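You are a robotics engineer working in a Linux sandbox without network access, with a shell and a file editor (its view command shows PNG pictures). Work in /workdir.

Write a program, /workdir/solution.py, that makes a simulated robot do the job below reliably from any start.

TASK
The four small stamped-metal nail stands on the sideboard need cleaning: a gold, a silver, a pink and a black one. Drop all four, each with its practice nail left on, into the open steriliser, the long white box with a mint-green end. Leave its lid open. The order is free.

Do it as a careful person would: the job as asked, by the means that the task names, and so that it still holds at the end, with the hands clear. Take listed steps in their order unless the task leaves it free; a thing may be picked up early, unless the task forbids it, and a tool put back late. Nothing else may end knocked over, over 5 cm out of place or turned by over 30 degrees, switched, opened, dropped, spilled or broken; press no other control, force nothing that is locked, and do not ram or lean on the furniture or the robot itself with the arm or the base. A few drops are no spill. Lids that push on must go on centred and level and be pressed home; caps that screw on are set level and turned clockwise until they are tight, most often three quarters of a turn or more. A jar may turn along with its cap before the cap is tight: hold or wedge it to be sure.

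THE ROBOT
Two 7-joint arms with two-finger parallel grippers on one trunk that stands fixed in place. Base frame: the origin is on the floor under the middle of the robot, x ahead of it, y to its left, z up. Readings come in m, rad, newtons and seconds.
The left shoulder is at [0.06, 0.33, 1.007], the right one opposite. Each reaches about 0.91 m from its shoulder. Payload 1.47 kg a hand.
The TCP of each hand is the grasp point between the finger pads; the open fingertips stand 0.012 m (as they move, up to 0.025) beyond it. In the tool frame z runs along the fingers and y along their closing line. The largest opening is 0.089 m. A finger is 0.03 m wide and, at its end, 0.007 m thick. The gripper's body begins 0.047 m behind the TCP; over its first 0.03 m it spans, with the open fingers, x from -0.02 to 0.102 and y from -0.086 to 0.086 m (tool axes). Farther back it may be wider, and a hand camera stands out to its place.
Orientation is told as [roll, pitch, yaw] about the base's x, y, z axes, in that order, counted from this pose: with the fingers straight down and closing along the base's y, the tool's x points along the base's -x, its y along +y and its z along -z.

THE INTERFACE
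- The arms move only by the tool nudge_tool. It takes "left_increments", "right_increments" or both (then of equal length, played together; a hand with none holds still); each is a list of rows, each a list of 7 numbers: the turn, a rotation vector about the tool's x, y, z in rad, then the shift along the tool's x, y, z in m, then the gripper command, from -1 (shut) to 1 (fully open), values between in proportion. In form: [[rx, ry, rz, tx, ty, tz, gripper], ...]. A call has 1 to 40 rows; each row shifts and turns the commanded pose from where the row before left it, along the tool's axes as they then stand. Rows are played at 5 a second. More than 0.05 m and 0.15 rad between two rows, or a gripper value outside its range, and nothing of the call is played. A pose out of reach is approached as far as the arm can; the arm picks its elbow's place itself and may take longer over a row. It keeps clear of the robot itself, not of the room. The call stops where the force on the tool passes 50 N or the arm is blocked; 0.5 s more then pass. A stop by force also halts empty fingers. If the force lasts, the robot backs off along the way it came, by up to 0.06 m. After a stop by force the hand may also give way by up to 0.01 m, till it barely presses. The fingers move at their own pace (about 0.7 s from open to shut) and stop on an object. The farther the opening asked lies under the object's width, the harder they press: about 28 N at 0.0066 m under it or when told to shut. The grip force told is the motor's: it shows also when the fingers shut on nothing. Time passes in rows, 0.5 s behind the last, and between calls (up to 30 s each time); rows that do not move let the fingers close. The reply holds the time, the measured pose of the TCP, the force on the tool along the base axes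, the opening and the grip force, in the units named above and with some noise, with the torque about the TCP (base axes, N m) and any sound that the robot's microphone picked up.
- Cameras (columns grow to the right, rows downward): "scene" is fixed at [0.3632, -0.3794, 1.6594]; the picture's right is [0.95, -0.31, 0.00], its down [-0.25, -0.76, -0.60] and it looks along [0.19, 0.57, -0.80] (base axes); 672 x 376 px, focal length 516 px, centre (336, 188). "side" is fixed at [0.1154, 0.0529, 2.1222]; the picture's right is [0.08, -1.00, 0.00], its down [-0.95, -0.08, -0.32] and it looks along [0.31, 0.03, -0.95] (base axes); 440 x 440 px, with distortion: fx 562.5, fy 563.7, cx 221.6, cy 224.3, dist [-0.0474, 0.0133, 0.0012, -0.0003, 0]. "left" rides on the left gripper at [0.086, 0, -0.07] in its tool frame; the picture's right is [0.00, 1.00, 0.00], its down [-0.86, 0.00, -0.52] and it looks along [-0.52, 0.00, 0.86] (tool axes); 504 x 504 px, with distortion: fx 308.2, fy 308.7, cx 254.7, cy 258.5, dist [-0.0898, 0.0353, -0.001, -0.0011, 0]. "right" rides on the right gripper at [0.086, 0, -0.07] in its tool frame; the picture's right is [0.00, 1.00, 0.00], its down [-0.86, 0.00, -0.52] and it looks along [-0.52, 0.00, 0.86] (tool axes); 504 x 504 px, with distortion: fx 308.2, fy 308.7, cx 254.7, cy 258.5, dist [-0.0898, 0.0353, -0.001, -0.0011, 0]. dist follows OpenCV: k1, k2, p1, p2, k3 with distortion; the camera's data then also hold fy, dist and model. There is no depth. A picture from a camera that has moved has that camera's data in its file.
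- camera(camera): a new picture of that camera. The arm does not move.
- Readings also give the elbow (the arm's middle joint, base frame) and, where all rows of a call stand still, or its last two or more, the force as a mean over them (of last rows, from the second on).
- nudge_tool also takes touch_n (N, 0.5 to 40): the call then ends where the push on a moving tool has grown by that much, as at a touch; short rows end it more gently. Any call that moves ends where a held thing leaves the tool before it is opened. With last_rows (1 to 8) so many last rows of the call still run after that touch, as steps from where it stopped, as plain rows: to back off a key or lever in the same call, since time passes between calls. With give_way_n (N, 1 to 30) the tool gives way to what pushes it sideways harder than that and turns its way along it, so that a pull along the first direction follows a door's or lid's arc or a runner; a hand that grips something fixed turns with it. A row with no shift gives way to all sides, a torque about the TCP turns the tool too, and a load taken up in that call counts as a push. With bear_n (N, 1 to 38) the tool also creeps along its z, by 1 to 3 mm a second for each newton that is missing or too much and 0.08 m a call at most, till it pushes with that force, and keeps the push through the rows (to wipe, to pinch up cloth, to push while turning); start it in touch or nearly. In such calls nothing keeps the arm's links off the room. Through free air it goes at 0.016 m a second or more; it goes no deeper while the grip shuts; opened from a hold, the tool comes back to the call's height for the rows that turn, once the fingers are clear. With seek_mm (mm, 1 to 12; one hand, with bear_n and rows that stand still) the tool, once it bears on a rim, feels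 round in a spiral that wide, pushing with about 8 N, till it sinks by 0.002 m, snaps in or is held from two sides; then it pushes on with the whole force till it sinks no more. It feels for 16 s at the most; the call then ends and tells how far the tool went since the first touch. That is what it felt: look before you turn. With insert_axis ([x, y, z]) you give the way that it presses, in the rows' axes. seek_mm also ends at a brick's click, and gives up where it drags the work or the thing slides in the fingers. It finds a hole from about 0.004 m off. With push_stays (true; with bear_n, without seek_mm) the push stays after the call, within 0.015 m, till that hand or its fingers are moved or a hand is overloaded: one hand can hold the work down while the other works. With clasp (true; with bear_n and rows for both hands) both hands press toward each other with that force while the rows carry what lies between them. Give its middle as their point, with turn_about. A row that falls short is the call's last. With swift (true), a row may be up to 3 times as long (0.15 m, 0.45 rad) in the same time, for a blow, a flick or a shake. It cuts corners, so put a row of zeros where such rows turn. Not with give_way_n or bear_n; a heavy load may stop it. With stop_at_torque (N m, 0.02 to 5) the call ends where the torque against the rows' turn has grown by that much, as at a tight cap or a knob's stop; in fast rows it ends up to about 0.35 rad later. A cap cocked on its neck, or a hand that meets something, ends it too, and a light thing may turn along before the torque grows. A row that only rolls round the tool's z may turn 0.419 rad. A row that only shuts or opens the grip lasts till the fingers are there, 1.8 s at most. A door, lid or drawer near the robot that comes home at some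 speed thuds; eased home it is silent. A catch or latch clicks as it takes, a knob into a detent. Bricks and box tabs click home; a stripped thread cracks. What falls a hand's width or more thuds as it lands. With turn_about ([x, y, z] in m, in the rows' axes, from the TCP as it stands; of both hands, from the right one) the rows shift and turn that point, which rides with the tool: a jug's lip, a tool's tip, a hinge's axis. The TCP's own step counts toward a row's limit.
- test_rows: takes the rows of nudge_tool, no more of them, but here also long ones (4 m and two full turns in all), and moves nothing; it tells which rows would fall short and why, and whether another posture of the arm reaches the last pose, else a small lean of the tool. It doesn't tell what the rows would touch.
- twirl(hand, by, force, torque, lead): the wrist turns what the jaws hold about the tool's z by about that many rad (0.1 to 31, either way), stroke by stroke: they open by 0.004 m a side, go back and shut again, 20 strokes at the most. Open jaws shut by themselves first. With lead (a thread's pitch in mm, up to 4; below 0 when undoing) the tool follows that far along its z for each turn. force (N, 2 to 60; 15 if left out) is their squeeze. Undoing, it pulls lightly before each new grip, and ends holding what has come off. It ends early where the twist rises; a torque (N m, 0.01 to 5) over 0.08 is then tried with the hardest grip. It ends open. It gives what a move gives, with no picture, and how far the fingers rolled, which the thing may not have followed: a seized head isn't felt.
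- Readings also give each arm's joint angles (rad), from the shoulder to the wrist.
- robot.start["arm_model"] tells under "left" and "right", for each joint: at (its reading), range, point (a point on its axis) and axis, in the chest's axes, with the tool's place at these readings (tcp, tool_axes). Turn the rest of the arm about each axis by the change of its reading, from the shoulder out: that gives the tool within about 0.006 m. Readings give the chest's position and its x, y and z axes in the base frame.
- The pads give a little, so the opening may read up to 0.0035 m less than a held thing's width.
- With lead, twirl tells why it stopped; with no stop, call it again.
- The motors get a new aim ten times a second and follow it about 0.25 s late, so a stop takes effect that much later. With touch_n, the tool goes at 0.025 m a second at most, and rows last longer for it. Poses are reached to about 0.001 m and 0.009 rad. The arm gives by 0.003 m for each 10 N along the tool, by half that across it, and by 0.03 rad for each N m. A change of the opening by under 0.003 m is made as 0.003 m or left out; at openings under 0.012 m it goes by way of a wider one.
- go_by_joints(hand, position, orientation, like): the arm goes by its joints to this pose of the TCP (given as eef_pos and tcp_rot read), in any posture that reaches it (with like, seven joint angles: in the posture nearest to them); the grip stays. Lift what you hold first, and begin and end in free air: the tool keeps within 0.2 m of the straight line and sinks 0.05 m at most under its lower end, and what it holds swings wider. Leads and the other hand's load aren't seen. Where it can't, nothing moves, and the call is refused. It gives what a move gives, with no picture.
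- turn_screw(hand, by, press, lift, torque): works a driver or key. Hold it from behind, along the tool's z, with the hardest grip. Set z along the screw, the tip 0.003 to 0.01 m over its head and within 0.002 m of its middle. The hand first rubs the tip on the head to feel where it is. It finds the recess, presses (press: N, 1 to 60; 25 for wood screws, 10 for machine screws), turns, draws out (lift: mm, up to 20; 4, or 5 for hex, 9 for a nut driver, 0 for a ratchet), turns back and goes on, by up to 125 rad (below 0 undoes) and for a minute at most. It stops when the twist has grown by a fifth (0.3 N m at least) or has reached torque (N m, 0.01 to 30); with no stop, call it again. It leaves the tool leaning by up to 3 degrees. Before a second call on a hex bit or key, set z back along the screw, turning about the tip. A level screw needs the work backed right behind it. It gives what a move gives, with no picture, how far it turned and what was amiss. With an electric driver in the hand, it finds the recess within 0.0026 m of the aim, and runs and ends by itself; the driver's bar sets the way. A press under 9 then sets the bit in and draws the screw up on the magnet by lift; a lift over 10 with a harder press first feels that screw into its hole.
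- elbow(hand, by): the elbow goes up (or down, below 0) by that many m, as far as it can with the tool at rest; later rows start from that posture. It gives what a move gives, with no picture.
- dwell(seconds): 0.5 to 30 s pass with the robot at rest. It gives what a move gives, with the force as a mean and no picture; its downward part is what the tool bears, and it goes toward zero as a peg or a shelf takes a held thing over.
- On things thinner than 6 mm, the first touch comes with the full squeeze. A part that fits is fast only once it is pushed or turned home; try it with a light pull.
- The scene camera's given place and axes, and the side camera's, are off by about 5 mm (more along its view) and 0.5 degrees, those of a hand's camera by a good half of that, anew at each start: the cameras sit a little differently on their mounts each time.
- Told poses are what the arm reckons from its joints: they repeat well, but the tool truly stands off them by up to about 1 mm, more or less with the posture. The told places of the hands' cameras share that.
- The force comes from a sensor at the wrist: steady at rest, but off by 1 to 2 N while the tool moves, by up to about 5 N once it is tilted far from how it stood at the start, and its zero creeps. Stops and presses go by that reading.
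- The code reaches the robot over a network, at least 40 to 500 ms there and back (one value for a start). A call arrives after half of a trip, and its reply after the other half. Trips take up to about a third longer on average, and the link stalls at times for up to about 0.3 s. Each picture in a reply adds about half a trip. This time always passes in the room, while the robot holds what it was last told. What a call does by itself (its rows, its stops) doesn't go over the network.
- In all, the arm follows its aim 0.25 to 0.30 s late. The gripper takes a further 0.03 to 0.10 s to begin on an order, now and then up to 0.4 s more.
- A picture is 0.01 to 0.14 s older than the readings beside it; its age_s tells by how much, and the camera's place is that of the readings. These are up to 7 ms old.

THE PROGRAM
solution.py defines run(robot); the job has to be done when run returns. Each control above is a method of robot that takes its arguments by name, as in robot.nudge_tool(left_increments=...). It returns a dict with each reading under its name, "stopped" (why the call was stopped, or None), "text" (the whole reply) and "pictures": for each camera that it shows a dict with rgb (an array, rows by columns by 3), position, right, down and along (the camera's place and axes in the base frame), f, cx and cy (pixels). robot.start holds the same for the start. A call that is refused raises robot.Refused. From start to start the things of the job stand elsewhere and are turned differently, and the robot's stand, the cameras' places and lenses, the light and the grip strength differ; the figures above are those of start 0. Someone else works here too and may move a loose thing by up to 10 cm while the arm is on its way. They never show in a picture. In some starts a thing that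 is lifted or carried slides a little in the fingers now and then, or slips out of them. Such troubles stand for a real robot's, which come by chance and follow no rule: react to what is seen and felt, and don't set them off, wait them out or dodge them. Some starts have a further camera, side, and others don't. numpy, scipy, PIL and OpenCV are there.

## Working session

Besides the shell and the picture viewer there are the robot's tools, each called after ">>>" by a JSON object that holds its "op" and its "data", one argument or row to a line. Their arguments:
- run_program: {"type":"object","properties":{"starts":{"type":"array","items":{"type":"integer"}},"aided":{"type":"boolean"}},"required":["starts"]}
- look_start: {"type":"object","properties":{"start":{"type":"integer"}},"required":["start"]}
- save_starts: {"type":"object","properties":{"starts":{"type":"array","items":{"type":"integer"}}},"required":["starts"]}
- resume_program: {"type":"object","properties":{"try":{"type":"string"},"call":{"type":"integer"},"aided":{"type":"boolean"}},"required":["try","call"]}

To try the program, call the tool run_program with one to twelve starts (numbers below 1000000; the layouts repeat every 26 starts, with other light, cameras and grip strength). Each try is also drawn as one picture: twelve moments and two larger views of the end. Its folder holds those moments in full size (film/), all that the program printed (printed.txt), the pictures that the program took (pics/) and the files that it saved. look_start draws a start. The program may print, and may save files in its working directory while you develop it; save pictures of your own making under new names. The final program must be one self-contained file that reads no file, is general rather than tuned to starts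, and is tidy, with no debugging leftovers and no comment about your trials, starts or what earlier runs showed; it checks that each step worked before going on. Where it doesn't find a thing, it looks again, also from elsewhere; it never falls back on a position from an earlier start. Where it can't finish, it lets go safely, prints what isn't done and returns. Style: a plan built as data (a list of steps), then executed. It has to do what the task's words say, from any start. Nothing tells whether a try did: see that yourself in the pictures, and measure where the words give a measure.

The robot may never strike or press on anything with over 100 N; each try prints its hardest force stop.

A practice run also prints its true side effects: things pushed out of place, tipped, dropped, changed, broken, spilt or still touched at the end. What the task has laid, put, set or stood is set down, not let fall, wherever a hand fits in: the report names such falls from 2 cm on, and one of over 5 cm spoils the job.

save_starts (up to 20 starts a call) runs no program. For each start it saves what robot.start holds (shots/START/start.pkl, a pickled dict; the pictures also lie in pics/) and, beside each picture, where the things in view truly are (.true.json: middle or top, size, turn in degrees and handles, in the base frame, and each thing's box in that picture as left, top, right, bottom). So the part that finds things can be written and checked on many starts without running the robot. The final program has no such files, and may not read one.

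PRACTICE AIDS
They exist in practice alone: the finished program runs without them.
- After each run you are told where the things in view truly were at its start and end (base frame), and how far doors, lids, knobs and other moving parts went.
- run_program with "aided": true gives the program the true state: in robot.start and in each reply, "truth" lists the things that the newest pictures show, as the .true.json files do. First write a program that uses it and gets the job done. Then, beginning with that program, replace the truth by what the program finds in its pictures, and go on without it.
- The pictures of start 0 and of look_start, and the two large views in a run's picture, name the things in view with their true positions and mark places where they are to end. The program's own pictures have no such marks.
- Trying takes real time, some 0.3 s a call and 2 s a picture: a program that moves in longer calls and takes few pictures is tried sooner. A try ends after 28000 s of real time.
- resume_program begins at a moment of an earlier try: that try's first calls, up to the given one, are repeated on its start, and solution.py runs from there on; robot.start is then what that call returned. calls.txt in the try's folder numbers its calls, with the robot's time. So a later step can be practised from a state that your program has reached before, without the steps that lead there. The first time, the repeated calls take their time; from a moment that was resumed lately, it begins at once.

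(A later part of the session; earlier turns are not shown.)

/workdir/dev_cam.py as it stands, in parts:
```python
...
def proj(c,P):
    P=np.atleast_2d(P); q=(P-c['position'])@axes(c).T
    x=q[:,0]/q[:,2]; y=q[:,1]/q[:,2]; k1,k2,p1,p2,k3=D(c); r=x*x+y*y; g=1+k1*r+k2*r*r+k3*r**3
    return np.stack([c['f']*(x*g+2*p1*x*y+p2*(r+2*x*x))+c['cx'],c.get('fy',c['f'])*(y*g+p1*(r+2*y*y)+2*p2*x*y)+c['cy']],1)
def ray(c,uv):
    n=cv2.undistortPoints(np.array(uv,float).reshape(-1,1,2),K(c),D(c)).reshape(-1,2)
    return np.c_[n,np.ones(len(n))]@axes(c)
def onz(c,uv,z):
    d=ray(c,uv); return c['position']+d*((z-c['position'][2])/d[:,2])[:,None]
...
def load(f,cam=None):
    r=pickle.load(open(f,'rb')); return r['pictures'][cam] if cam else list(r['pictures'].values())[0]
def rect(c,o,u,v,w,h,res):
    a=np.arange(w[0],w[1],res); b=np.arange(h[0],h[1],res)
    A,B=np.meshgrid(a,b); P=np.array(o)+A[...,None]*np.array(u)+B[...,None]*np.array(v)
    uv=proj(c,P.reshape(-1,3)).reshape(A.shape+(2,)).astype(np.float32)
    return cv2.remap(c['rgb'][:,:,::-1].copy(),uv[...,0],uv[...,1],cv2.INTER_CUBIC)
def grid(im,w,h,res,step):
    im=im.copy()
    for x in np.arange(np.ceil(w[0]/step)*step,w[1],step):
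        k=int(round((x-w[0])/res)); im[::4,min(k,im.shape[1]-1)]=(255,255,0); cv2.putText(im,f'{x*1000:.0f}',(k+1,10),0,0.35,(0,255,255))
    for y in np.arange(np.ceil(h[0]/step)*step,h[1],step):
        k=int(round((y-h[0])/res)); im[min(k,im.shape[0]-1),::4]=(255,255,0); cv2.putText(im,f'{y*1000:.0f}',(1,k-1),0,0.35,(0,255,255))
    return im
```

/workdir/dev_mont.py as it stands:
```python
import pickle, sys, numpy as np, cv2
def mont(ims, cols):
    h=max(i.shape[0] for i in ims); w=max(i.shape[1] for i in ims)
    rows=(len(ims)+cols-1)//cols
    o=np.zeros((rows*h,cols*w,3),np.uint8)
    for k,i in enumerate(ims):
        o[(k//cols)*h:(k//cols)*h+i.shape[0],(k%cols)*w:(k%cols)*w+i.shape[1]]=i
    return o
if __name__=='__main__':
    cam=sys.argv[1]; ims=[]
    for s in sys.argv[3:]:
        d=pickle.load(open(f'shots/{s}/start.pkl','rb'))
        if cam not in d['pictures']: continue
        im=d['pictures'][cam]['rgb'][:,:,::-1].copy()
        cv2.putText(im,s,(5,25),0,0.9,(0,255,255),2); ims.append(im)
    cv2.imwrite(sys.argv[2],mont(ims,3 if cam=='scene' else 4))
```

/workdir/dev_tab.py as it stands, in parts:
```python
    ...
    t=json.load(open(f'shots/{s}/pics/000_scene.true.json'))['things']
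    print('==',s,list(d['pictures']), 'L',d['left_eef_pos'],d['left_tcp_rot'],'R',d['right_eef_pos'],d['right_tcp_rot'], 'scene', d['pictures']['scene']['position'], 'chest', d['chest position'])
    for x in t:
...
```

View /workdir/view/a.png

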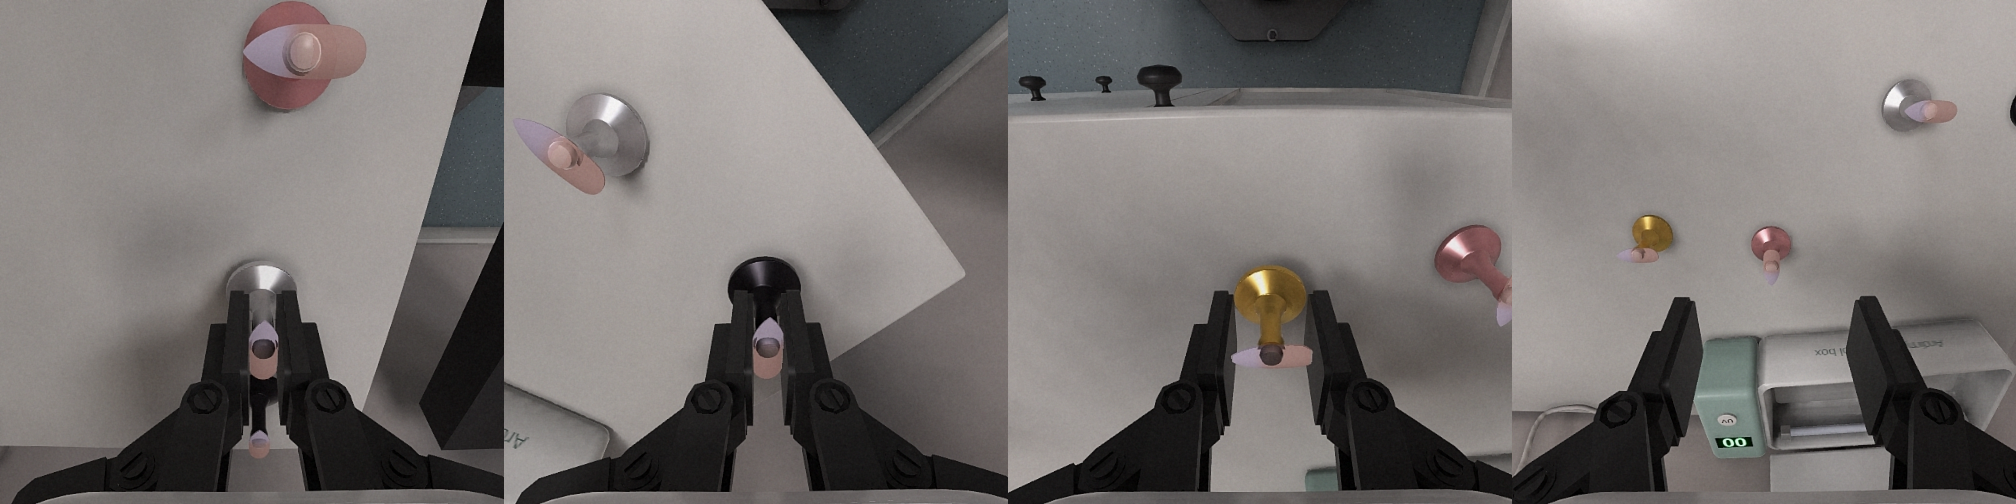

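```bash
cd /workdir; cat > dev_tips.py <<'E'
from dev_cam import *
from scipy.spatial.transform import Rotation as Rot
R0=np.diag([-1.,1,-1])
res=[]
for s in range(20):
  d=pickle.load(open(f'shots/{s}/start.pkl','rb'))
  for h in ('left','right'):
    c=d['pictures'][h]; R=Rot.from_euler('xyz',d[h+'_tcp_rot']).as_matrix()@R0; p=np.array(d[h+'_eef_pos'])
    g=cv2.GaussianBlur(c['rgb'].astype(np.float32).max(2),(0,0),0.7)
    pts=[]
    for sg in (-1,1):
        u,v=proj(c,p+R@[0.015,sg*0.048,0.012])[0].astype(int)
        roi=g[v-25:v+30,u-35:u+35]; thr=0.5*(np.percentile(roi,10)+np.percentile(roi,70))
        big=cv2.resize(roi,None,fx=4,fy=4)<thr
        n,lab=cv2.connectedComponents(big.astype(np.uint8)); ids=lab[-1][lab[-1]>0]; m=lab==np.bincount(ids).argmax()
        top=np.argmax(m.sum(1)>30); row=np.nonzero(m[top+12])[0]
        pts.append([u-35+(row.mean()+.5)/4-.5,v-25+top/4-.5,len(row)/4])
    pts=np.array(pts); r=ray(c,pts[:,:2])@R
    sep=r[1,1]-r[0,1]; o=R.T@(c['position']-p)
    q=o+r*(0.096/sep)
    res.append(q.mean(0)); 
    if s<6: print(s,h,np.round(pts,1).tolist(),np.round(q.mean(0)*1000,1),round(c['f']),np.round(o,4))
res=np.array(res)*1000; print(np.round(res,1).T); print('median',np.median(res,0),'mean',res.mean(0),res.std(0))
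for s in (1,5):
  c=pickle.load(open(f'shots/{s}/start.pkl','rb'))['pictures']['scene']
  print(s,onz(c,[(456,0),(560,125),(671,260)] if s==1 else [(435,0),(560,80),(671,153)],1.29))
E
python3 dev_tips.py; python3 -c "
from dev_cam import *
from dev_mont import mont
ims=[]
for s in (4,6,3):
  c=pickle.load(open(f'shots/{s}/start.pkl','rb'))['pictures']['scene']
  w=(.3,.9); h=(-.6,.5)
  ims.append(grid(rect(c,[0,0,1.31],[1,0,0],[0,-1,0],w,h,.002),w,h,.002,.1))
c=pickle.load(open(f'shots/4/start.pkl','rb'))['pictures']['scene']
w=(-.6,.2); h=(-1.5,-.7)
ims.append(grid(rect(c,[.81,0,0],[0,-1,0],[0,0,-1],w,h,.0015),w,h,.0015,.1))
cv2.imwrite('view/a.png',np.hstack([cv2.copyMakeBorder(i,0,560-i.shape[0],0,4,0) for i in ims]))
"
```

```text
0 left [[128.6, 299.5, 7.8], [385.8, 314.0, 19.5]] [12.2  1.1 17.1] 308 [ 0.0863  0.0001 -0.0702]
0 right [[121.0, 304.5, 19.5], [402.5, 306.5, 21.0]] [18.6  2.5  9.8] 308 [ 0.0857  0.0001 -0.07  ]
1 left [[120.0, 312.5, 23.8], [403.9, 311.0, 21.2]] [17.7  2.3  7.4] 308 [ 0.0859 -0.0002 -0.0706]
1 right [[100.4, 316.2, 24.2], [394.5, 315.8, 26.0]] [19.9 -2.5  4.3] 308 [ 0.0869  0.     -0.0701]
2 left [[120.4, 315.0, 20.2], [395.2, 314.5, 20.5]] [14.2  1.4  9.8] 308 [ 0.0856  0.0002 -0.0702]
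2 right [[131.6, 306.5, 19.2], [400.2, 306.8, 20.0]] [15.8  3.7 13.5] 308 [ 0.0864 -0.0004 -0.0701]
3 left [[100.5, 299.0, 20.0], [391.5, 310.5, 20.0]] [21.8 -3.4  7. ] 308 [ 0.0862 -0.0005 -0.0703]
3 right [[114.9, 310.8, 19.2], [385.1, 312.0, 19.8]] [15.1 -1.6 12.3] 308 [ 0.0865  0.0001 -0.0701]
4 left [[119.1, 290.8, 9.8], [388.2, 321.5, 21.0]] [15.7 -0.8 12.9] 308 [ 0.0862 -0.0005 -0.0705]
4 right [[110.2, 308.0, 21.0], [393.0, 307.0, 20.5]] [19.5 -0.9  8.9] 308 [ 0.0868  0.0002 -0.0702]
5 left [[115.6, 313.8, 20.8], [398.8, 313.0, 21.0]] [17.5  0.5  7.2] 308 [ 0.0863 -0.0004 -0.0707]
5 right [[115.1, 314.0, 20.2], [394.1, 313.2, 20.2]] [16.8  0.3  9. ] 308 [ 0.0867  0.0003 -0.0702]
[[12.2 18.6 17.7 19.9 14.2 15.8 21.8 15.1 15.7 19.5 17.5 16.8 15.3 20.5
  21.5 19.8 16.9 20.3 15.3 18.3 14.3 18.8 14.9 17.2 13.3 10.1 16.4 15.8
  17.7 17.2 18.3 17.2 17.4 19.4 23.  18.4 16.1 17.5 24.3 12.8]
 [ 1.1  2.5  2.3 -2.5  1.4  3.7 -3.4 -1.6 -0.8 -0.9  0.5  0.3  1.9  0.9
   2.1  0.6  0.8  0.1  4.1 -1.  -1.2  0.  -1.4 -1.5  1.6 -8.7  1.1  2.4
   2.4 -0.5 -2.9  2.3  0.  -0.2 -4.  -1.9 -2.4  1.2 -3.1  3.7]
 [17.1  9.8  7.4  4.3  9.8 13.5  7.  12.3 12.9  8.9  7.2  9.  10.7  7.
  10.9  9.9  9.5  6.7 16.6  7.  10.2  5.7  9.   7.6 11.1 11.7  9.3 11.8
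   4.4  8.9  9.1  4.6  7.   5.2  5.3  9.8 10.6 12.1  0.6 13.8]]
median [17.2881009   0.1872517   9.19273201] mean [17.31733153 -0.02036894  9.13376478] [2.86653479 2.44895288 3.29870264]
1 [[ 0.51655701  0.02883759  1.29      ]
 [ 0.52815631 -0.22825211  1.29      ]
 [ 0.53334451 -0.35810925  1.29      ]]
5 [[ 0.6131237   0.03447138  1.29      ]
 [ 0.62088603 -0.20323757  1.29      ]
 [ 0.62283777 -0.32065692  1.29      ]]
```

View /workdir/view/a.png

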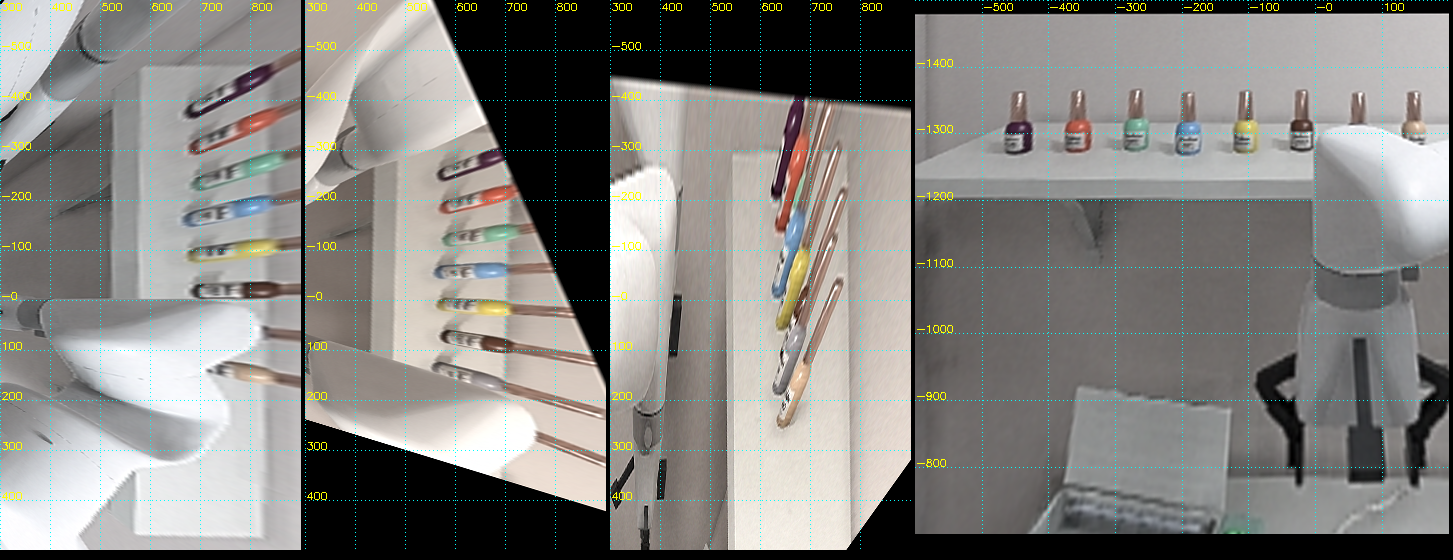

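```bash
mkdir -p /workdir/src; cd /workdir/src; cat > a_head.py <<'E'
"""Put the four nail stands, with their practice nails on, into the open steriliser.

The left hand does the work and finds everything with its own camera. It takes each stand from
above, with the pads along the stem and the nail, and sets it down on the steriliser's floor.
Lengths are in metres and angles in radians.
"""
from dataclasses import dataclass
from itertools import product

import cv2
import numpy as np
from scipy.spatial.transform import Rotation

PLAN = [
    ("park_right_hand",),
    ("calibrate_camera",),
    ("find_steriliser",),
    ("put_in", "gold"),
    ("put_in", "pink"),
    ("put_in", "silver"),
    ("put_in", "black"),
    ("check_contents",),
]
COLOURS = [step[1] for step in PLAN if step[0] == "put_in"]

# The sideboard's top, and the heights of the TCP over it. The hand travels low, under the shelf.
TOP = 0.800
TRAVEL_Z = TOP + 0.130
HOVER_Z = TOP + 0.085
UP = np.array([0.0, 0.0, 1.0])

# Lookouts in front of the shelf: x, y, z, heading and upward pitch of the hand.
LOOKOUTS = [
    (0.39, 0.10, 1.08, 0.05, 0.15),
    (0.37, 0.24, 1.04, 0.35, 0.30),
    (0.38, -0.06, 1.04, -0.20, 0.30),
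    (0.32, 0.12, 1.02, 0.05, 0.00),
    (0.40, 0.02, 1.04, 0.80, 0.10),
]
RIGHT_PARK = (0.26, -0.36, 1.16)

# A stand: its outline as (height, radius), and the outline of its nail as (along, half width).
FOOT_RADIUS = 0.016
STAND_PROFILE = [(0.0, 0.016), (0.0035, 0.016), (0.010, 0.007), (0.015, 0.0042), (0.028, 0.0042),
                 (0.034, 0.005)]
NAIL_HEIGHT = 0.036
NAIL_PROFILE = [(-0.0148, 0.0), (-0.0135, 0.0035), (-0.0105, 0.0053), (-0.006, 0.0058), (0.0, 0.0058),
                (0.005, 0.0052), (0.010, 0.0036), (0.0148, 0.0)]

# The steriliser in its own frame: u runs toward the green end, v toward the lid.
FLOOR = TOP + 0.012
RIM = TOP + 0.062
PANEL = TOP + 0.067
CAVITY_U = (-0.131, 0.072)
CAVITY_V = (-0.048, 0.048)
CAVITY_MID = -0.0295
LID_LEAN = np.radians(15)
SLOTS = [(CAVITY_MID + du, -0.008) for du in (0.06, 0.02, -0.02, -0.06)]

# The arm and its gripper.
FINGERS_DOWN = np.diag([-1.0, 1.0, -1.0])
FULL_OPENING = 0.089
TIP = 0.0245
OPEN_TIP = np.array([0.015, 0.0497, 0.012])
WRIST_BACK, WRIST_ASIDE, WRIST_REACH = 0.247, 0.076, 0.630
WRIST_MARGIN = 0.6
TOUCH = 2.5


class Setback(Exception):
    """A step did not work out as expected."""


def heading(angle):
    return np.array([np.cos(angle), np.sin(angle), 0.0])


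def wrap(angle):
    return (angle + np.pi) % (2 * np.pi) - np.pi


def grid(*axes):
    return np.array(list(product(*axes)), float)


def span(half, step):
    return np.arange(-round(half / step), round(half / step) + 1) * step


# ---------------------------------------------------------------- the things and their shapes

def block_distance(points, low, high):
    """Signed distance from points to a block with these two corners."""
    out = np.maximum(np.subtract(low, points), np.subtract(points, high))
    return np.linalg.norm(np.maximum(out, 0), axis=-1) + np.minimum(out.max(axis=-1), 0)


@dataclass
class Steriliser:
    x: float
    y: float
    yaw: float

    @property
    def axes(self):
        return np.array([heading(self.yaw), heading(self.yaw + np.pi / 2), UP])

    def to_world(self, points):
        return np.asarray(points) @ self.axes + [self.x, self.y, 0]

    def to_local(self, points):
        return (np.asarray(points) - [self.x, self.y, 0]) @ self.axes.T

    def contains(self, point):
        u, v, _ = self.to_local(point)
        return CAVITY_U[0] < u < CAVITY_U[1] and CAVITY_V[0] < v < CAVITY_V[1]

    def offset_from(self, other):
        ends = [[CAVITY_U[0], 0, 0], [CAVITY_U[1], 0, 0]]
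        return np.linalg.norm(self.to_world(ends) - other.to_world(ends), axis=1).max()

    def distance(self, points):
        """Distance from points to the walls, the green end, the lamp and the open lid."""
        p = self.to_local(points)
        shell = block_distance(p, (-0.1375, -0.055, 0), (0.08, 0.055, RIM))
        hollow = block_distance(p, (CAVITY_U[0], CAVITY_V[0], -1), (CAVITY_U[1], CAVITY_V[1], 2))
        green_end = block_distance(p, (0.079, -0.055, 0), (0.1375, 0.055, PANEL + 0.002))
        lamp = block_distance(p, (-0.122, 0.034, RIM - 0.022), (0.064, 0.05, RIM - 0.006))
        c, s = np.cos(LID_LEAN), np.sin(LID_LEAN)
        on_lid = (p - [0, 0.056, RIM]) @ np.array([[1, 0, 0], [0, c, s], [0, -s, c]])
        lid = block_distance(on_lid, (-0.139, 0, 0), (0.08, 0.008, 0.114))
        return np.min([np.maximum(shell, -hollow), green_end, lamp, lid], axis=0)


@dataclass
class Stand:
    colour: str
    foot: np.ndarray
    axis: np.ndarray
    angle: float
    score: float = 0.0

    @property
    def upright(self):
        return self.axis[2] > 0.8

    def moved(self, old, new):
        """The same stand after the steriliser that holds it went from one place to another."""
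        return Stand(self.colour, new.to_world(old.to_local(self.foot)), self.axis @ old.axes.T @ new.axes,
                     self.angle + new.yaw - old.yaw, self.score)

    def skin(self):
        """Points on the foot, the stem and the nail."""
        side = heading(self.angle + np.pi / 2)
        ahead = np.cross(side, self.axis)
        turn = np.linspace(0, 2 * np.pi, 12, endpoint=False)[:, None]
        ring = np.cos(turn) * ahead + np.sin(turn) * side
        body = [height * self.axis + radius * ring for height, radius in STAND_PROFILE]
        nail = [NAIL_HEIGHT * self.axis + along * ahead + half * np.outer([-1, 1], side)
                for along, half in NAIL_PROFILE]
        return self.foot + np.vstack(body + nail)

    def distance(self, points):
        p = points - self.foot
        height = p @ self.axis
        radius = np.linalg.norm(p - height[..., None] * self.axis, axis=-1)
        if not self.upright:
            return np.maximum(radius - FOOT_RADIUS, np.abs(height - 0.019) - 0.019)
        foot = np.maximum(radius - FOOT_RADIUS, height - 0.008)
        frame = np.array([heading(self.angle), heading(self.angle + np.pi / 2), UP])
        return np.minimum(foot, block_distance(p @ frame.T, (-0.015, -0.006, 0), (0.015, 0.006, 0.038)))


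def gripper_blocks(opening):
    """The gripper as blocks (low corner, high corner) in the tool frame; the fingers come first."""
    g = opening / 2
    tip = TIP - 0.0125 * (max(opening - 0.032, 0) / (FULL_OPENING - 0.032)) ** 1.6
    knuckle = 0.058 + 0.63 * g
    finger = [((-0.015, g, tip - 0.011), (0.015, g + 0.007, tip)),
              ((-0.015, g, tip - 0.040), (0.015, g + 0.014, tip - 0.011)),
              ((-0.015, g, tip - 0.050), (0.015, g + 0.021, tip - 0.040)),
              ((-0.015, min(g, 0.012), tip - 0.060), (0.015, (g + 0.021 + knuckle) / 2, tip - 0.050)),
              ((-0.015, min(g, 0.012), -0.060), (0.015, knuckle, tip - 0.060))]
    other = [((low[0], -high[1], low[2]), (high[0], -low[1], high[2])) for low, high in finger]
    body = [((-0.028, -0.054, -0.085), (0.028, 0.054, -0.047)),
            ((-0.037, -0.054, -0.150), (0.037, 0.054, -0.085)),
            ((-0.058, -0.020, -0.123), (-0.037, 0.020, -0.078)),
            ((0.068, -0.018, -0.095), (0.103, 0.018, -0.047))]
    return finger + other + body


def gripper_skin(opening):
    """Points on the edges of the gripper's blocks, in the tool frame."""
    points = []
    for low, high in gripper_blocks(opening):
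        cloud = grid(*(np.linspace(a, b, int((b - a) / 0.011) + 2) for a, b in zip(low, high)))
        on_faces = np.isclose(cloud, low) | np.isclose(cloud, high)
        points.append(cloud[on_faces.sum(axis=1) >= 2])
    return np.vstack(points)


E
cat > c_motion.py <<'E'
# ---------------------------------------------------------------- moving a hand

def tool_axes(pose):
    """A pose is x, y, z, the heading, and the lean as a rotation about the base's x and y."""
    lean = Rotation.from_rotvec([pose[4], pose[5], 0])
    return (lean * Rotation.from_rotvec(pose[3] * UP)).as_matrix() @ FINGERS_DOWN


def place_points(pose, points):
    return points @ tool_axes(pose).T + pose[:3]


def at_height(pose, z):
    return np.array([pose[0], pose[1], z, *pose[3:]])


class Hand:
    def __init__(self, robot, side):
        self.robot, self.side = robot, side
        self.reading = robot.start
        self.opening = FULL_OPENING
        self.shoulder = np.add(robot.start["chest position"], robot.start["arm_model"][side]["point"][0])

    @property
    def gap(self):
        return self.reading[f"{self.side}_finger_gap"]

    @property
    def holding(self):
        return self.opening == 0 and self.gap > 0.005

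    @property
    def pose(self):
        """The measured pose; its heading counts the whole turns of the last joint."""
        position = np.array(self.reading[f"{self.side}_eef_pos"])
        turn = Rotation.from_euler("xyz", self.reading[f"{self.side}_tcp_rot"])
        _, _, z, w = turn.as_quat()
        yaw = 2 * np.arctan2(z, w)
        lean = (turn * Rotation.from_rotvec(-yaw * UP)).as_rotvec()
        roughly = self.bearing(position) + np.pi + self.reading[f"{self.side}_joint angles"][6]
        return np.array([*position, roughly + wrap(yaw - roughly), *lean[:2]])

    def bearing(self, point):
        return np.arctan2(point[1] - self.shoulder[1], point[0] - self.shoulder[0])

    def can_face(self, point, yaw):
        """Whether this heading keeps the last joint well away from its stops."""
        return WRIST_MARGIN <= yaw - self.bearing(point) <= 2 * np.pi - WRIST_MARGIN

    def pose_at(self, point, yaw):
        """A pose with the fingers down, leaning outward only as far as the reach demands."""
        bearing = self.bearing(point)
        yaw = np.clip(yaw, bearing + WRIST_MARGIN, bearing + 2 * np.pi - WRIST_MARGIN)
        out, up = np.linalg.norm(point[:2] - self.shoulder[:2]), max(point[2], TRAVEL_Z) - self.shoulder[2]
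        leans = np.linspace(0, 0.6, 61)
        reach = np.hypot(out - WRIST_BACK * np.sin(leans) - WRIST_ASIDE * np.cos(leans),
                         up + WRIST_BACK * np.cos(leans) - WRIST_ASIDE * np.sin(leans))
        lean = leans[min(np.sum(reach > WRIST_REACH), len(leans) - 1)]
        return np.array([*point, yaw, *(lean * heading(bearing - np.pi / 2)[:2])])

    def play(self, rows, **options):
        """Play rows of turn and shift; True if they all ran."""
        grip = 2 * self.opening / FULL_OPENING - 1
        rows = [[*map(float, row), float(grip)] for row in rows]
        for first in range(0, len(rows), 40):
            self.reading = self.robot.nudge_tool(**{f"{self.side}_increments": rows[first:first + 40]}, **options)
            if self.reading["stopped"]:
                return False
        return True

    def rows_to(self, goal, step, eased):
        start = self.pose
        change = goal - start
        size = max(np.linalg.norm(change[:3]) / step, (abs(change[3]) + np.linalg.norm(change[4:])) / 0.14)
        speeds = np.ones(max(1, int(np.ceil(size))))
        if eased:
            speeds = np.concatenate([[0.5], speeds, [0.5, 0.15]])
        poses = start + np.outer(np.concatenate([[0], np.cumsum(speeds)]) / speeds.sum(), change)
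        axes = [tool_axes(pose) for pose in poses]
        return [[*Rotation.from_matrix(axes[i].T @ axes[i + 1]).as_rotvec(),
                 *(axes[i].T @ (poses[i + 1, :3] - poses[i, :3]))] for i in range(len(speeds))]

    def move(self, goal):
        """Go straight to a pose through free air and check the arrival."""
        for _ in range(3):
            loaded = self.holding
            finished = self.play(self.rows_to(goal, 0.025 if loaded else 0.04, eased=True))
            if loaded and not self.holding:
                raise Setback("the stand slipped out of the fingers")
            if not finished:
                raise Setback(f"the {self.side} arm was stopped: {self.reading['stopped']}")
            error = np.abs(goal - self.pose)
            if error[:3].max() < 0.005 and error[3:].max() < 0.04:
                return
        raise Setback(f"the {self.side} hand does not reach {np.round(goal[:3], 3)}")

    def feel_down(self, goal):
        """Go down slowly till the pose or a touch; gives the height that was left."""
        for _ in range(3):
            before = self.pose[2]
            if self.play(self.rows_to(goal, 0.004, eased=False), touch_n=TOUCH) or before - self.pose[2] < 0.002:
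                break
            if self.pose[2] - goal[2] < 0.003 or self.opening == 0 and not self.holding:
                break
        return self.pose[2] - goal[2]

    def set_opening(self, opening):
        self.opening = min(opening, FULL_OPENING)
        for _ in range(3):
            self.play([np.zeros(6)] * 4)
            pressing = self.reading[f"{self.side}_finger_force"] > 5
            if pressing if opening == 0 else abs(self.gap - self.opening) < 0.004:
                return
        raise Setback(f"the fingers stay at an opening of {self.gap:.3f} m")


# ---------------------------------------------------------------- choosing poses and ways

def clearance(poses, points, obstacles):
    """For each pose, how far these tool points stay from the obstacles."""
    placed = np.array([place_points(pose, points) for pose in poses])
    return np.min([thing.distance(placed).min(axis=1) for thing in obstacles], axis=0)


def line_clearance(start, goal, points, obstacles):
    count = int(max(np.linalg.norm(goal[:3] - start[:3]) / 0.008, abs(goal[3] - start[3]) / 0.08)) + 2
    return clearance(np.linspace(start, goal, count), points, obstacles).min()


def plan_grasp(hand, stand, obstacles):
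    """The pose and opening with which to take a stand, best with the pads along its nail."""
    if stand.upright:
        tips = stand.foot + 0.015 * UP
        options = [(skew, 0.040) for skew in span(np.pi / 2, np.pi / 12)]
        options += [(skew, 0.024) for skew in span(np.pi / 12, np.pi / 12)]
    else:
        tips = stand.foot + 0.004 * stand.axis - 0.010 * UP
        options = [(skew, opening) for skew in span(0.3, 0.15) for opening in (0.050, 0.042)]
    best = None
    for (skew, opening), half_turns in product(options, range(-3, 4)):
        yaw = stand.angle + skew + half_turns * np.pi
        if hand.can_face(tips, yaw):
            pose = hand.pose_at(tips + TIP * UP, yaw)
            pose[:3] = tips - TIP * tool_axes(pose)[:, 2]
            room = line_clearance(at_height(pose, TRAVEL_Z), pose, gripper_skin(opening), obstacles)
            merit = min(room, 0.010) - 0.003 * abs(skew) - 0.0004 * abs(yaw - 1) + 0.05 * opening
            if room > 0.001 and (best is None or merit > best[0]):
                best = merit, pose, opening
    if best is None:
        raise Setback(f"the hand finds no room around the {stand.colour} stand")
    return best[1:]


def plan_release(hand, box, contents, load):
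    """The pose at which the held stand is on the steriliser's floor, clear of walls and neighbours."""
    points = np.vstack([gripper_skin(hand.gap + 0.010), load])
    obstacles = [box, *contents]
    spots = np.vstack([SLOTS, grid(CAVITY_MID + span(0.07, 0.01), -0.008 + span(0.02, 0.01))])
    options = [(spot, turn, drop) for spot in spots for turn in span(1.5, 0.5) for drop in (0.0, 0.015, 0.030)]

    def cost(option):
        spot, turn, drop = option
        away = np.linalg.norm(SLOTS - spot, axis=1)
        return 0.1 * away.min() + 0.0001 * away.argmin() + 0.001 * abs(turn) + 0.3 * drop

    best = None
    for option in sorted(options, key=cost):
        if best is not None and best[0] >= 0.008 - cost(option):
            break
        spot, turn, drop = option
        target = box.to_world([*spot, FLOOR + drop])
        pose = hand.pose_at(target, wrap(box.yaw + np.pi / 2 - 1) + 1 + turn)
        held = place_points(pose, load)
        pose[:3] += target - [*(held.min(axis=0) + held.max(axis=0))[:2] / 2, held[:, 2].min()]
        room = clearance([pose], points, obstacles)[0]
        if room > 0.002 and (best is None or min(room, 0.008) - cost(option) > best[0]):
            room = line_clearance(at_height(pose, TRAVEL_Z), pose, points, obstacles)
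            if room > 0.002 and (best is None or min(room, 0.008) - cost(option) > best[0]):
                best = min(room, 0.008) - cost(option), pose
    if best is None:
        raise Setback("there is no room for the hand in the steriliser")
    return best[1]


def plan_way(hand, goal, box, points):
    """Poses that lead to the goal around the lid; the hand is high only in front of the shelf."""
    start = hand.pose
    head, tail = [start], [goal]
    if start[2] > TRAVEL_Z + 0.03 and goal[2] < TRAVEL_Z + 0.03:
        head.append(hand.pose_at(np.array([min(start[0], 0.38), start[1], TRAVEL_Z]), start[3]))
    if goal[2] > TRAVEL_Z + 0.03 and start[2] < TRAVEL_Z + 0.03:
        tail.insert(0, hand.pose_at(np.array([min(goal[0], 0.38), goal[1], TRAVEL_Z]), goal[3]))
    if box is None:
        return head[1:] + tail
    a, b = head[-1], tail[0]
    detours = [[]]
    for x in (0.50, 0.44, 0.38, 0.32):
        near_a = hand.pose_at(np.array([min(x, a[0]), a[1], a[2]]), a[3])
        near_b = hand.pose_at(np.array([min(x, b[0]), b[1], b[2]]), b[3])
        detours += [[near_a], [near_b], [near_a, near_b]]
    wanted = min(0.03, clearance(head + tail, points, [box]).min() - 0.004)
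    rooms = []
    for detour in detours:
        way = head + detour + tail
        rooms.append(min(line_clearance(p, q, points, [box]) for p, q in zip(way, way[1:])))
        if rooms[-1] >= wanted:
            return way[1:]
    if max(rooms) < 0.005:
        raise Setback("there is no clear way past the steriliser")
    return (head + detours[int(np.argmax(rooms))] + tail)[1:]


E
cat > d_job.py <<'E'
# ---------------------------------------------------------------- the steps of the job

class Job:
    def __init__(self, robot):
        self.robot = robot
        self.hand = Hand(robot, "left")
        self.camera_shift = np.zeros(3)
        self.box = None
        self.stands = {}
        self.load = np.zeros((0, 3))

    def is_in(self, colour):
        return colour in self.stands and self.box.contains(self.stands[colour].foot)

    def look(self):
        """Take a picture and update the places of the steriliser and the stands; gives what it shows."""
        picture = self.robot.camera(camera="left")["pictures"]["left"]
        view = View(picture, self.camera_shift)
        view.hide(self.hand.pose, self.hand.gap, self.load if self.hand.holding else None)
        box = find_steriliser(view, self.box)
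        if box is not None:
            for colour in filter(self.is_in, COLOURS):
                self.stands[colour] = self.stands[colour].moved(self.box, box)
            self.box = box
        seen = {stand.colour: stand for stand in find_stands(view, self.box)}
        self.stands.update(seen)
        return box, seen

    def travel(self, goal):
        self.rise()
        points = gripper_skin(max(self.hand.gap, self.hand.opening))
        if self.hand.holding:
            points = np.vstack([points, self.load])
        for pose in plan_way(self.hand, goal, self.box, points):
            self.hand.move(pose)

    def rise(self):
        if self.hand.pose[2] < TRAVEL_Z - 0.01:
            self.hand.move(at_height(self.hand.pose, TRAVEL_Z))

    def go_to_lookout(self, lookout):
        *point, yaw, pitch = lookout
        pose = self.hand.pose_at(np.array(point), yaw)
        pose[4:] = pitch * heading(pose[3] - np.pi / 2)[:2]
        self.travel(pose)

    def go_over_steriliser(self, u, v):
        self.travel(self.hand.pose_at(self.box.to_world([u, v, TRAVEL_Z]), wrap(self.box.yaw + np.pi / 2 - 1) + 1))

    def park_right_hand(self):
        right = Hand(self.robot, "right")
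        start = right.pose
        yaw = start[3] + right.bearing(RIGHT_PARK) - right.bearing(start)
        right.move(np.array([*RIGHT_PARK, yaw, 0, 0]))

    def calibrate_camera(self):
        """Measure where the hand camera really sits, from the open fingertips in its picture."""
        for lookout in LOOKOUTS:
            self.go_to_lookout(lookout)
            view = View(self.robot.camera(camera="left")["pictures"]["left"], np.zeros(3))
            shift = camera_shift(view, self.hand.pose)
            if shift is not None:
                self.camera_shift = shift
                return
        print("The fingertips were not made out; the camera is used as it is told.")

    def find_steriliser(self):
        for lookout in LOOKOUTS:
            self.go_to_lookout(lookout)
            if self.look()[0] is not None:
                return
        raise Setback("the steriliser was not found")

    def search(self, colour):
        """Look for a stand from here, then into the steriliser and from every lookout."""
        self.stands.pop(colour, None)
        places = [self.rise, lambda: self.go_to_lookout(LOOKOUTS[0]), lambda: self.go_over_steriliser(CAVITY_MID, 0)]
        places += [lambda lookout=lookout: self.go_to_lookout(lookout) for lookout in LOOKOUTS[1:]]
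        for go in places:
            go()
            if colour in self.look()[1]:
                return
        raise Setback(f"the {colour} stand was not found")

    def pick_up(self, colour):
        hand = self.hand

        def grasp():
            others = [stand for name, stand in self.stands.items() if name != colour]
            return plan_grasp(hand, self.stands[colour], [self.box, *others])

        pose, opening = grasp()
        hand.opening = opening
        self.travel(at_height(pose, TRAVEL_Z))
        for _ in range(6):
            if colour not in self.look()[1]:
                self.search(colour)
            if self.is_in(colour):
                return
            pose, opening = grasp()
            hand.opening = opening
            error = np.abs(at_height(pose, HOVER_Z) - hand.pose)
            if error[:3].max() < 0.005 and error[3] < 0.2:
                break
            if error[:2].max() > 0.01 or error[3] > 0.2:
                self.travel(at_height(pose, TRAVEL_Z))
            else:
                hand.move(at_height(pose, HOVER_Z))
        else:
            raise Setback(f"the {colour} stand does not stay in one place")
        hand.move(at_height(pose, HOVER_Z - 0.012))
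        if hand.feel_down(pose) > 0.005:
            raise Setback(f"the fingers met something above the {colour} stand")
        hand.set_opening(0)
        if not hand.holding:
            raise Setback(f"the fingers shut beside the {colour} stand")
        self.load = (self.stands.pop(colour).skin() - hand.pose[:3]) @ tool_axes(hand.pose)
        self.rise()

    def set_down(self, colour):
        hand = self.hand
        self.go_over_steriliser(CAVITY_MID, -0.09)
        for _ in range(6):
            if self.look()[0] is None:
                self.find_steriliser()
                self.go_over_steriliser(CAVITY_MID, -0.09)
                continue
            contents = [self.stands[name] for name in filter(self.is_in, COLOURS)]
            pose = plan_release(hand, self.box, contents, self.load)
            error = np.abs(at_height(pose, TRAVEL_Z) - hand.pose)
            if error[:3].max() < 0.006 and error[3] < 0.1:
                break
            self.travel(at_height(pose, TRAVEL_Z))
        else:
            raise Setback("the steriliser does not stay in one place")
        hand.move(at_height(pose, TRAVEL_Z - 0.012))
        left = hand.feel_down(at_height(pose, pose[2] + 0.001))
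        if not hand.holding:
            raise Setback("the stand slipped out of the fingers")
        if left > 0.022:
            raise Setback(f"the {colour} stand met something above the steriliser's floor")
        hand.set_opening(hand.gap + 0.010)
        self.rise()

    def put_in(self, colour):
        """Bring one stand into the steriliser and see it there; start afresh after a setback."""
        for _ in range(6):
            try:
                if not self.hand.holding:
                    if colour not in self.stands:
                        self.search(colour)
                    if not self.is_in(colour):
                        self.pick_up(colour)
                if self.hand.holding:
                    self.set_down(colour)
                    self.go_over_steriliser(CAVITY_MID, 0)
                    if colour not in self.look()[1]:
                        self.search(colour)
                if self.is_in(colour):
                    print(f"The {colour} stand is in the steriliser.")
                    return
            except Setback as setback:
                print(f"Trying again: {setback}.")
                self.recover()
        raise Setback(f"the {colour} stand could not be put in")

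    def recover(self):
        if self.hand.opening == 0 and not self.hand.holding:
            self.hand.set_opening(0.022)
        self.rise()

    def check_contents(self):
        self.go_over_steriliser(CAVITY_MID, 0)
        seen = self.look()[1]
        for colour in COLOURS:
            if colour not in seen or not self.is_in(colour):
                self.search(colour)
                self.put_in(colour)

    def withdraw(self):
        self.go_to_lookout(LOOKOUTS[0])


def run(robot):
    job = Job(robot)
    for name, *arguments in PLAN:
        try:
            getattr(job, name)(*arguments)
        except (Setback, robot.Refused) as setback:
            print(f"Not done: {setback}.")
    job.withdraw()
E
cat > b_aided.py <<'E'
class View:
    def __init__(self,picture,shift): self.picture=picture
    def hide(self,*a): pass
def camera_shift(view,pose): return np.zeros(3)
def find_steriliser(view,box):
    for t in TRUTH[0]:
        if t['name']=='tool steriliser': return Steriliser(*t['centre'][:2],np.radians(t['yaw']))
def find_stands(view,box):
    out=[]
    for t in TRUTH[0]:
        if t['name'].endswith('nail stand') and t['foot_top_z'][0]<0.82:
            out.append(Stand(t['name'].split()[0],np.array([*t['centre'][:2],t['foot_top_z'][0]]),UP,np.radians(t['yaw'])))
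    return out
E
cat > z_log.py <<'E'


import pickle, time
TRUTH=[[]]
_run=run
def run(robot):
    global JOB
    cam=robot.camera; nudge=robot.nudge_tool; state={'n':0,'last':robot.start,'elb':0,'calls':0,'job':None}
    class Proxy:
        start=robot.start; Refused=robot.Refused
        def camera(s,camera):
            r=cam(camera=camera); TRUTH[0]=r.get('truth',[]); state['n']+=1; job=state['job']
            pickle.dump(dict(picture=r['pictures'][camera],truth=TRUTH[0],pose=job.hand.pose,gap=job.hand.gap,load=job.load if job.hand.holding else None,shift=job.camera_shift,
                 box=None if job.box is None else (job.box.x,job.box.y,job.box.yaw)),open(f"v{state['n']:02d}.pkl",'wb'))
            LOG.write(f"look {state['n']}\n"); LOG.flush()
            return r
        def nudge_tool(s,**k):
            r=nudge(**k); state['elb']=max(state['elb'],r['left_elbow'][1])
            LOG.write(f"{r['clock']} {r['left_eef_pos']} {r['left_tcp_rot']} F{r['left_ft_force']} gap {r['left_finger_gap']} {r['left_finger_force']} j7 {r['left_joint angles'][6]} elb {r['left_elbow']} {(r['stopped'] or '')[:90]} {[l for l in r['text'].splitlines() if 'sound' in l or 'heard' in l]}\n"); LOG.flush()
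            return r
    LOG=open('log.txt','w')
    init=Job.__init__
    def init2(self,r): init(self,r); state['job']=self
    Job.__init__=init2
    look=Job.look
    def look2(self):
        b,s=look(self); LOG.write(f"   box {None if b is None else np.round([b.x,b.y,np.degrees(b.yaw)],4)} "+' '.join(f"{k}{np.round(v.foot,4)}a{np.degrees(v.angle):.0f}s{v.score:.2f}{'' if v.upright else 'LYING'}" for k,v in s.items())+'\n'); return b,s
    Job.look=look2
    t=time.process_time(); _run(Proxy()); print('max elbow y',state['elb'],'cpu',round(time.process_time()-t,1))
E
cat a_head.py b_aided.py c_motion.py d_job.py z_log.py > ../solution.py
```

```text
(no output)
```

>>> {"op": "run_program", "data": {
  "starts": [0],
  "aided": true
}}

```text
start 0: the program ran to its end; ended at 161 s after 85 calls; force stops 0; side effects: none; picture: runs/006_start0/film.png
truly, at the start (base frame, m): gold nail stand middle [0.49, -0.03, 0.818], turned -90.0 degrees; tool steriliser middle [0.677, 0.038, 0.834], turned -50.0 degrees; silver nail stand middle [0.49, 0.16, 0.818], turned -90.0 degrees; black nail stand middle [0.49, 0.25, 0.818], turned -90.0 degrees; pink nail stand middle [0.48, 0.07, 0.818], turned 0.0 degrees; practice nail middle [0.49, 0.25, 0.836], turned -90.0 degrees; practice nail middle [0.49, -0.03, 0.836], turned -90.0 degrees; disinfectant spray trigger middle [0.55, -0.319, 0.98], turned to -0.0 degrees (shut 0.0, open 20.0); practice nail middle [0.49, 0.16, 0.836], turned -90.0 degrees; practice nail middle [0.48, 0.07, 0.836], turned 0.0 degrees; plum polish bottle middle [0.7, 0.31, 1.334], turned -104.0 degrees; disinfectant spray middle [0.55, -0.35, 0.912], turned -90.0 degrees; coral polish bottle middle [0.708, 0.242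, 1.334], turned -95.0 degrees; plum brush cap middle [0.7, 0.31, 1.349], turned -104.0 degrees; coral brush cap middle [0.708, 0.242, 1.349], turned -95.0 degrees; ash polish bottle middle [0.7, -0.098, 1.334], turned -86.0 degrees
truly, at the end (base frame, m): gold nail stand middle [0.69, 0.011, 0.83], turned -140.0 degrees; tool steriliser middle [0.677, 0.038, 0.834], turned -50.0 degrees; silver nail stand middle [0.614, 0.1, 0.83], turned -140.0 degrees; black nail stand middle [0.664, 0.039, 0.83], turned -140.0 degrees; pink nail stand middle [0.638, 0.069, 0.83], turned -140.0 degrees; practice nail middle [0.614, 0.1, 0.848], turned -140.0 degrees; practice nail middle [0.639, 0.069, 0.848], turned -140.0 degrees; disinfectant spray trigger middle [0.55, -0.319, 0.98], turned to -0.0 degrees (shut 0.0, open 20.0); steriliser lid middle [0.714, 0.107, 0.915], turned to 105.0 degrees (shut 0.0, open 105.0); practice nail middle [0.664, 0.039, 0.848], turned -140.0 degrees; practice nail middle [0.69, 0.011, 0.848], turned -140.0 degrees; sky polish bottle middle [0.7, 0.106, 1.334], turned -77.0 degrees; disinfectant spray middle [0.55, -0.35, 0.912], turned -90.0 degrees; lemon polish bottle middle [0.708, 0.038, 1.334], turned -104.0 degrees; mint polish bottle middle [0.716, 0.174, 1.334], turned -86.0 degrees; sky brush cap middle [0.7, 0.106, 1.349], turned -77.0 degrees
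truly, parts that move: disinfectant spray trigger turns from 0 (shut) to 20 (open) degrees: -0 at the start, -0 to -0 on the way, -0 at the end; steriliser lid turns from 0 (shut) to 105 (open) degrees: 105 at the start, 105 to 105 on the way, 105 at the end; steriliser start button slides from 0 (shut) to 2 (open) mm: -0 at the start, -0 to -0 on the way, -0 at the end; top sideboard drawer slides from 0 (shut) to 308 (open) mm: 0 at the start, 0 to 0 on the way, 0 at the end; left sideboard door turns from 0 (shut) to 108 (open) degrees: 0 at the start, 0 to 0 on the way, 0 at the end
The gold stand is in the steriliser.
The pink stand is in the steriliser.
The silver stand is in the steriliser.
The black stand is in the steriliser.
max elbow y 0.3421 cpu 3.8
```

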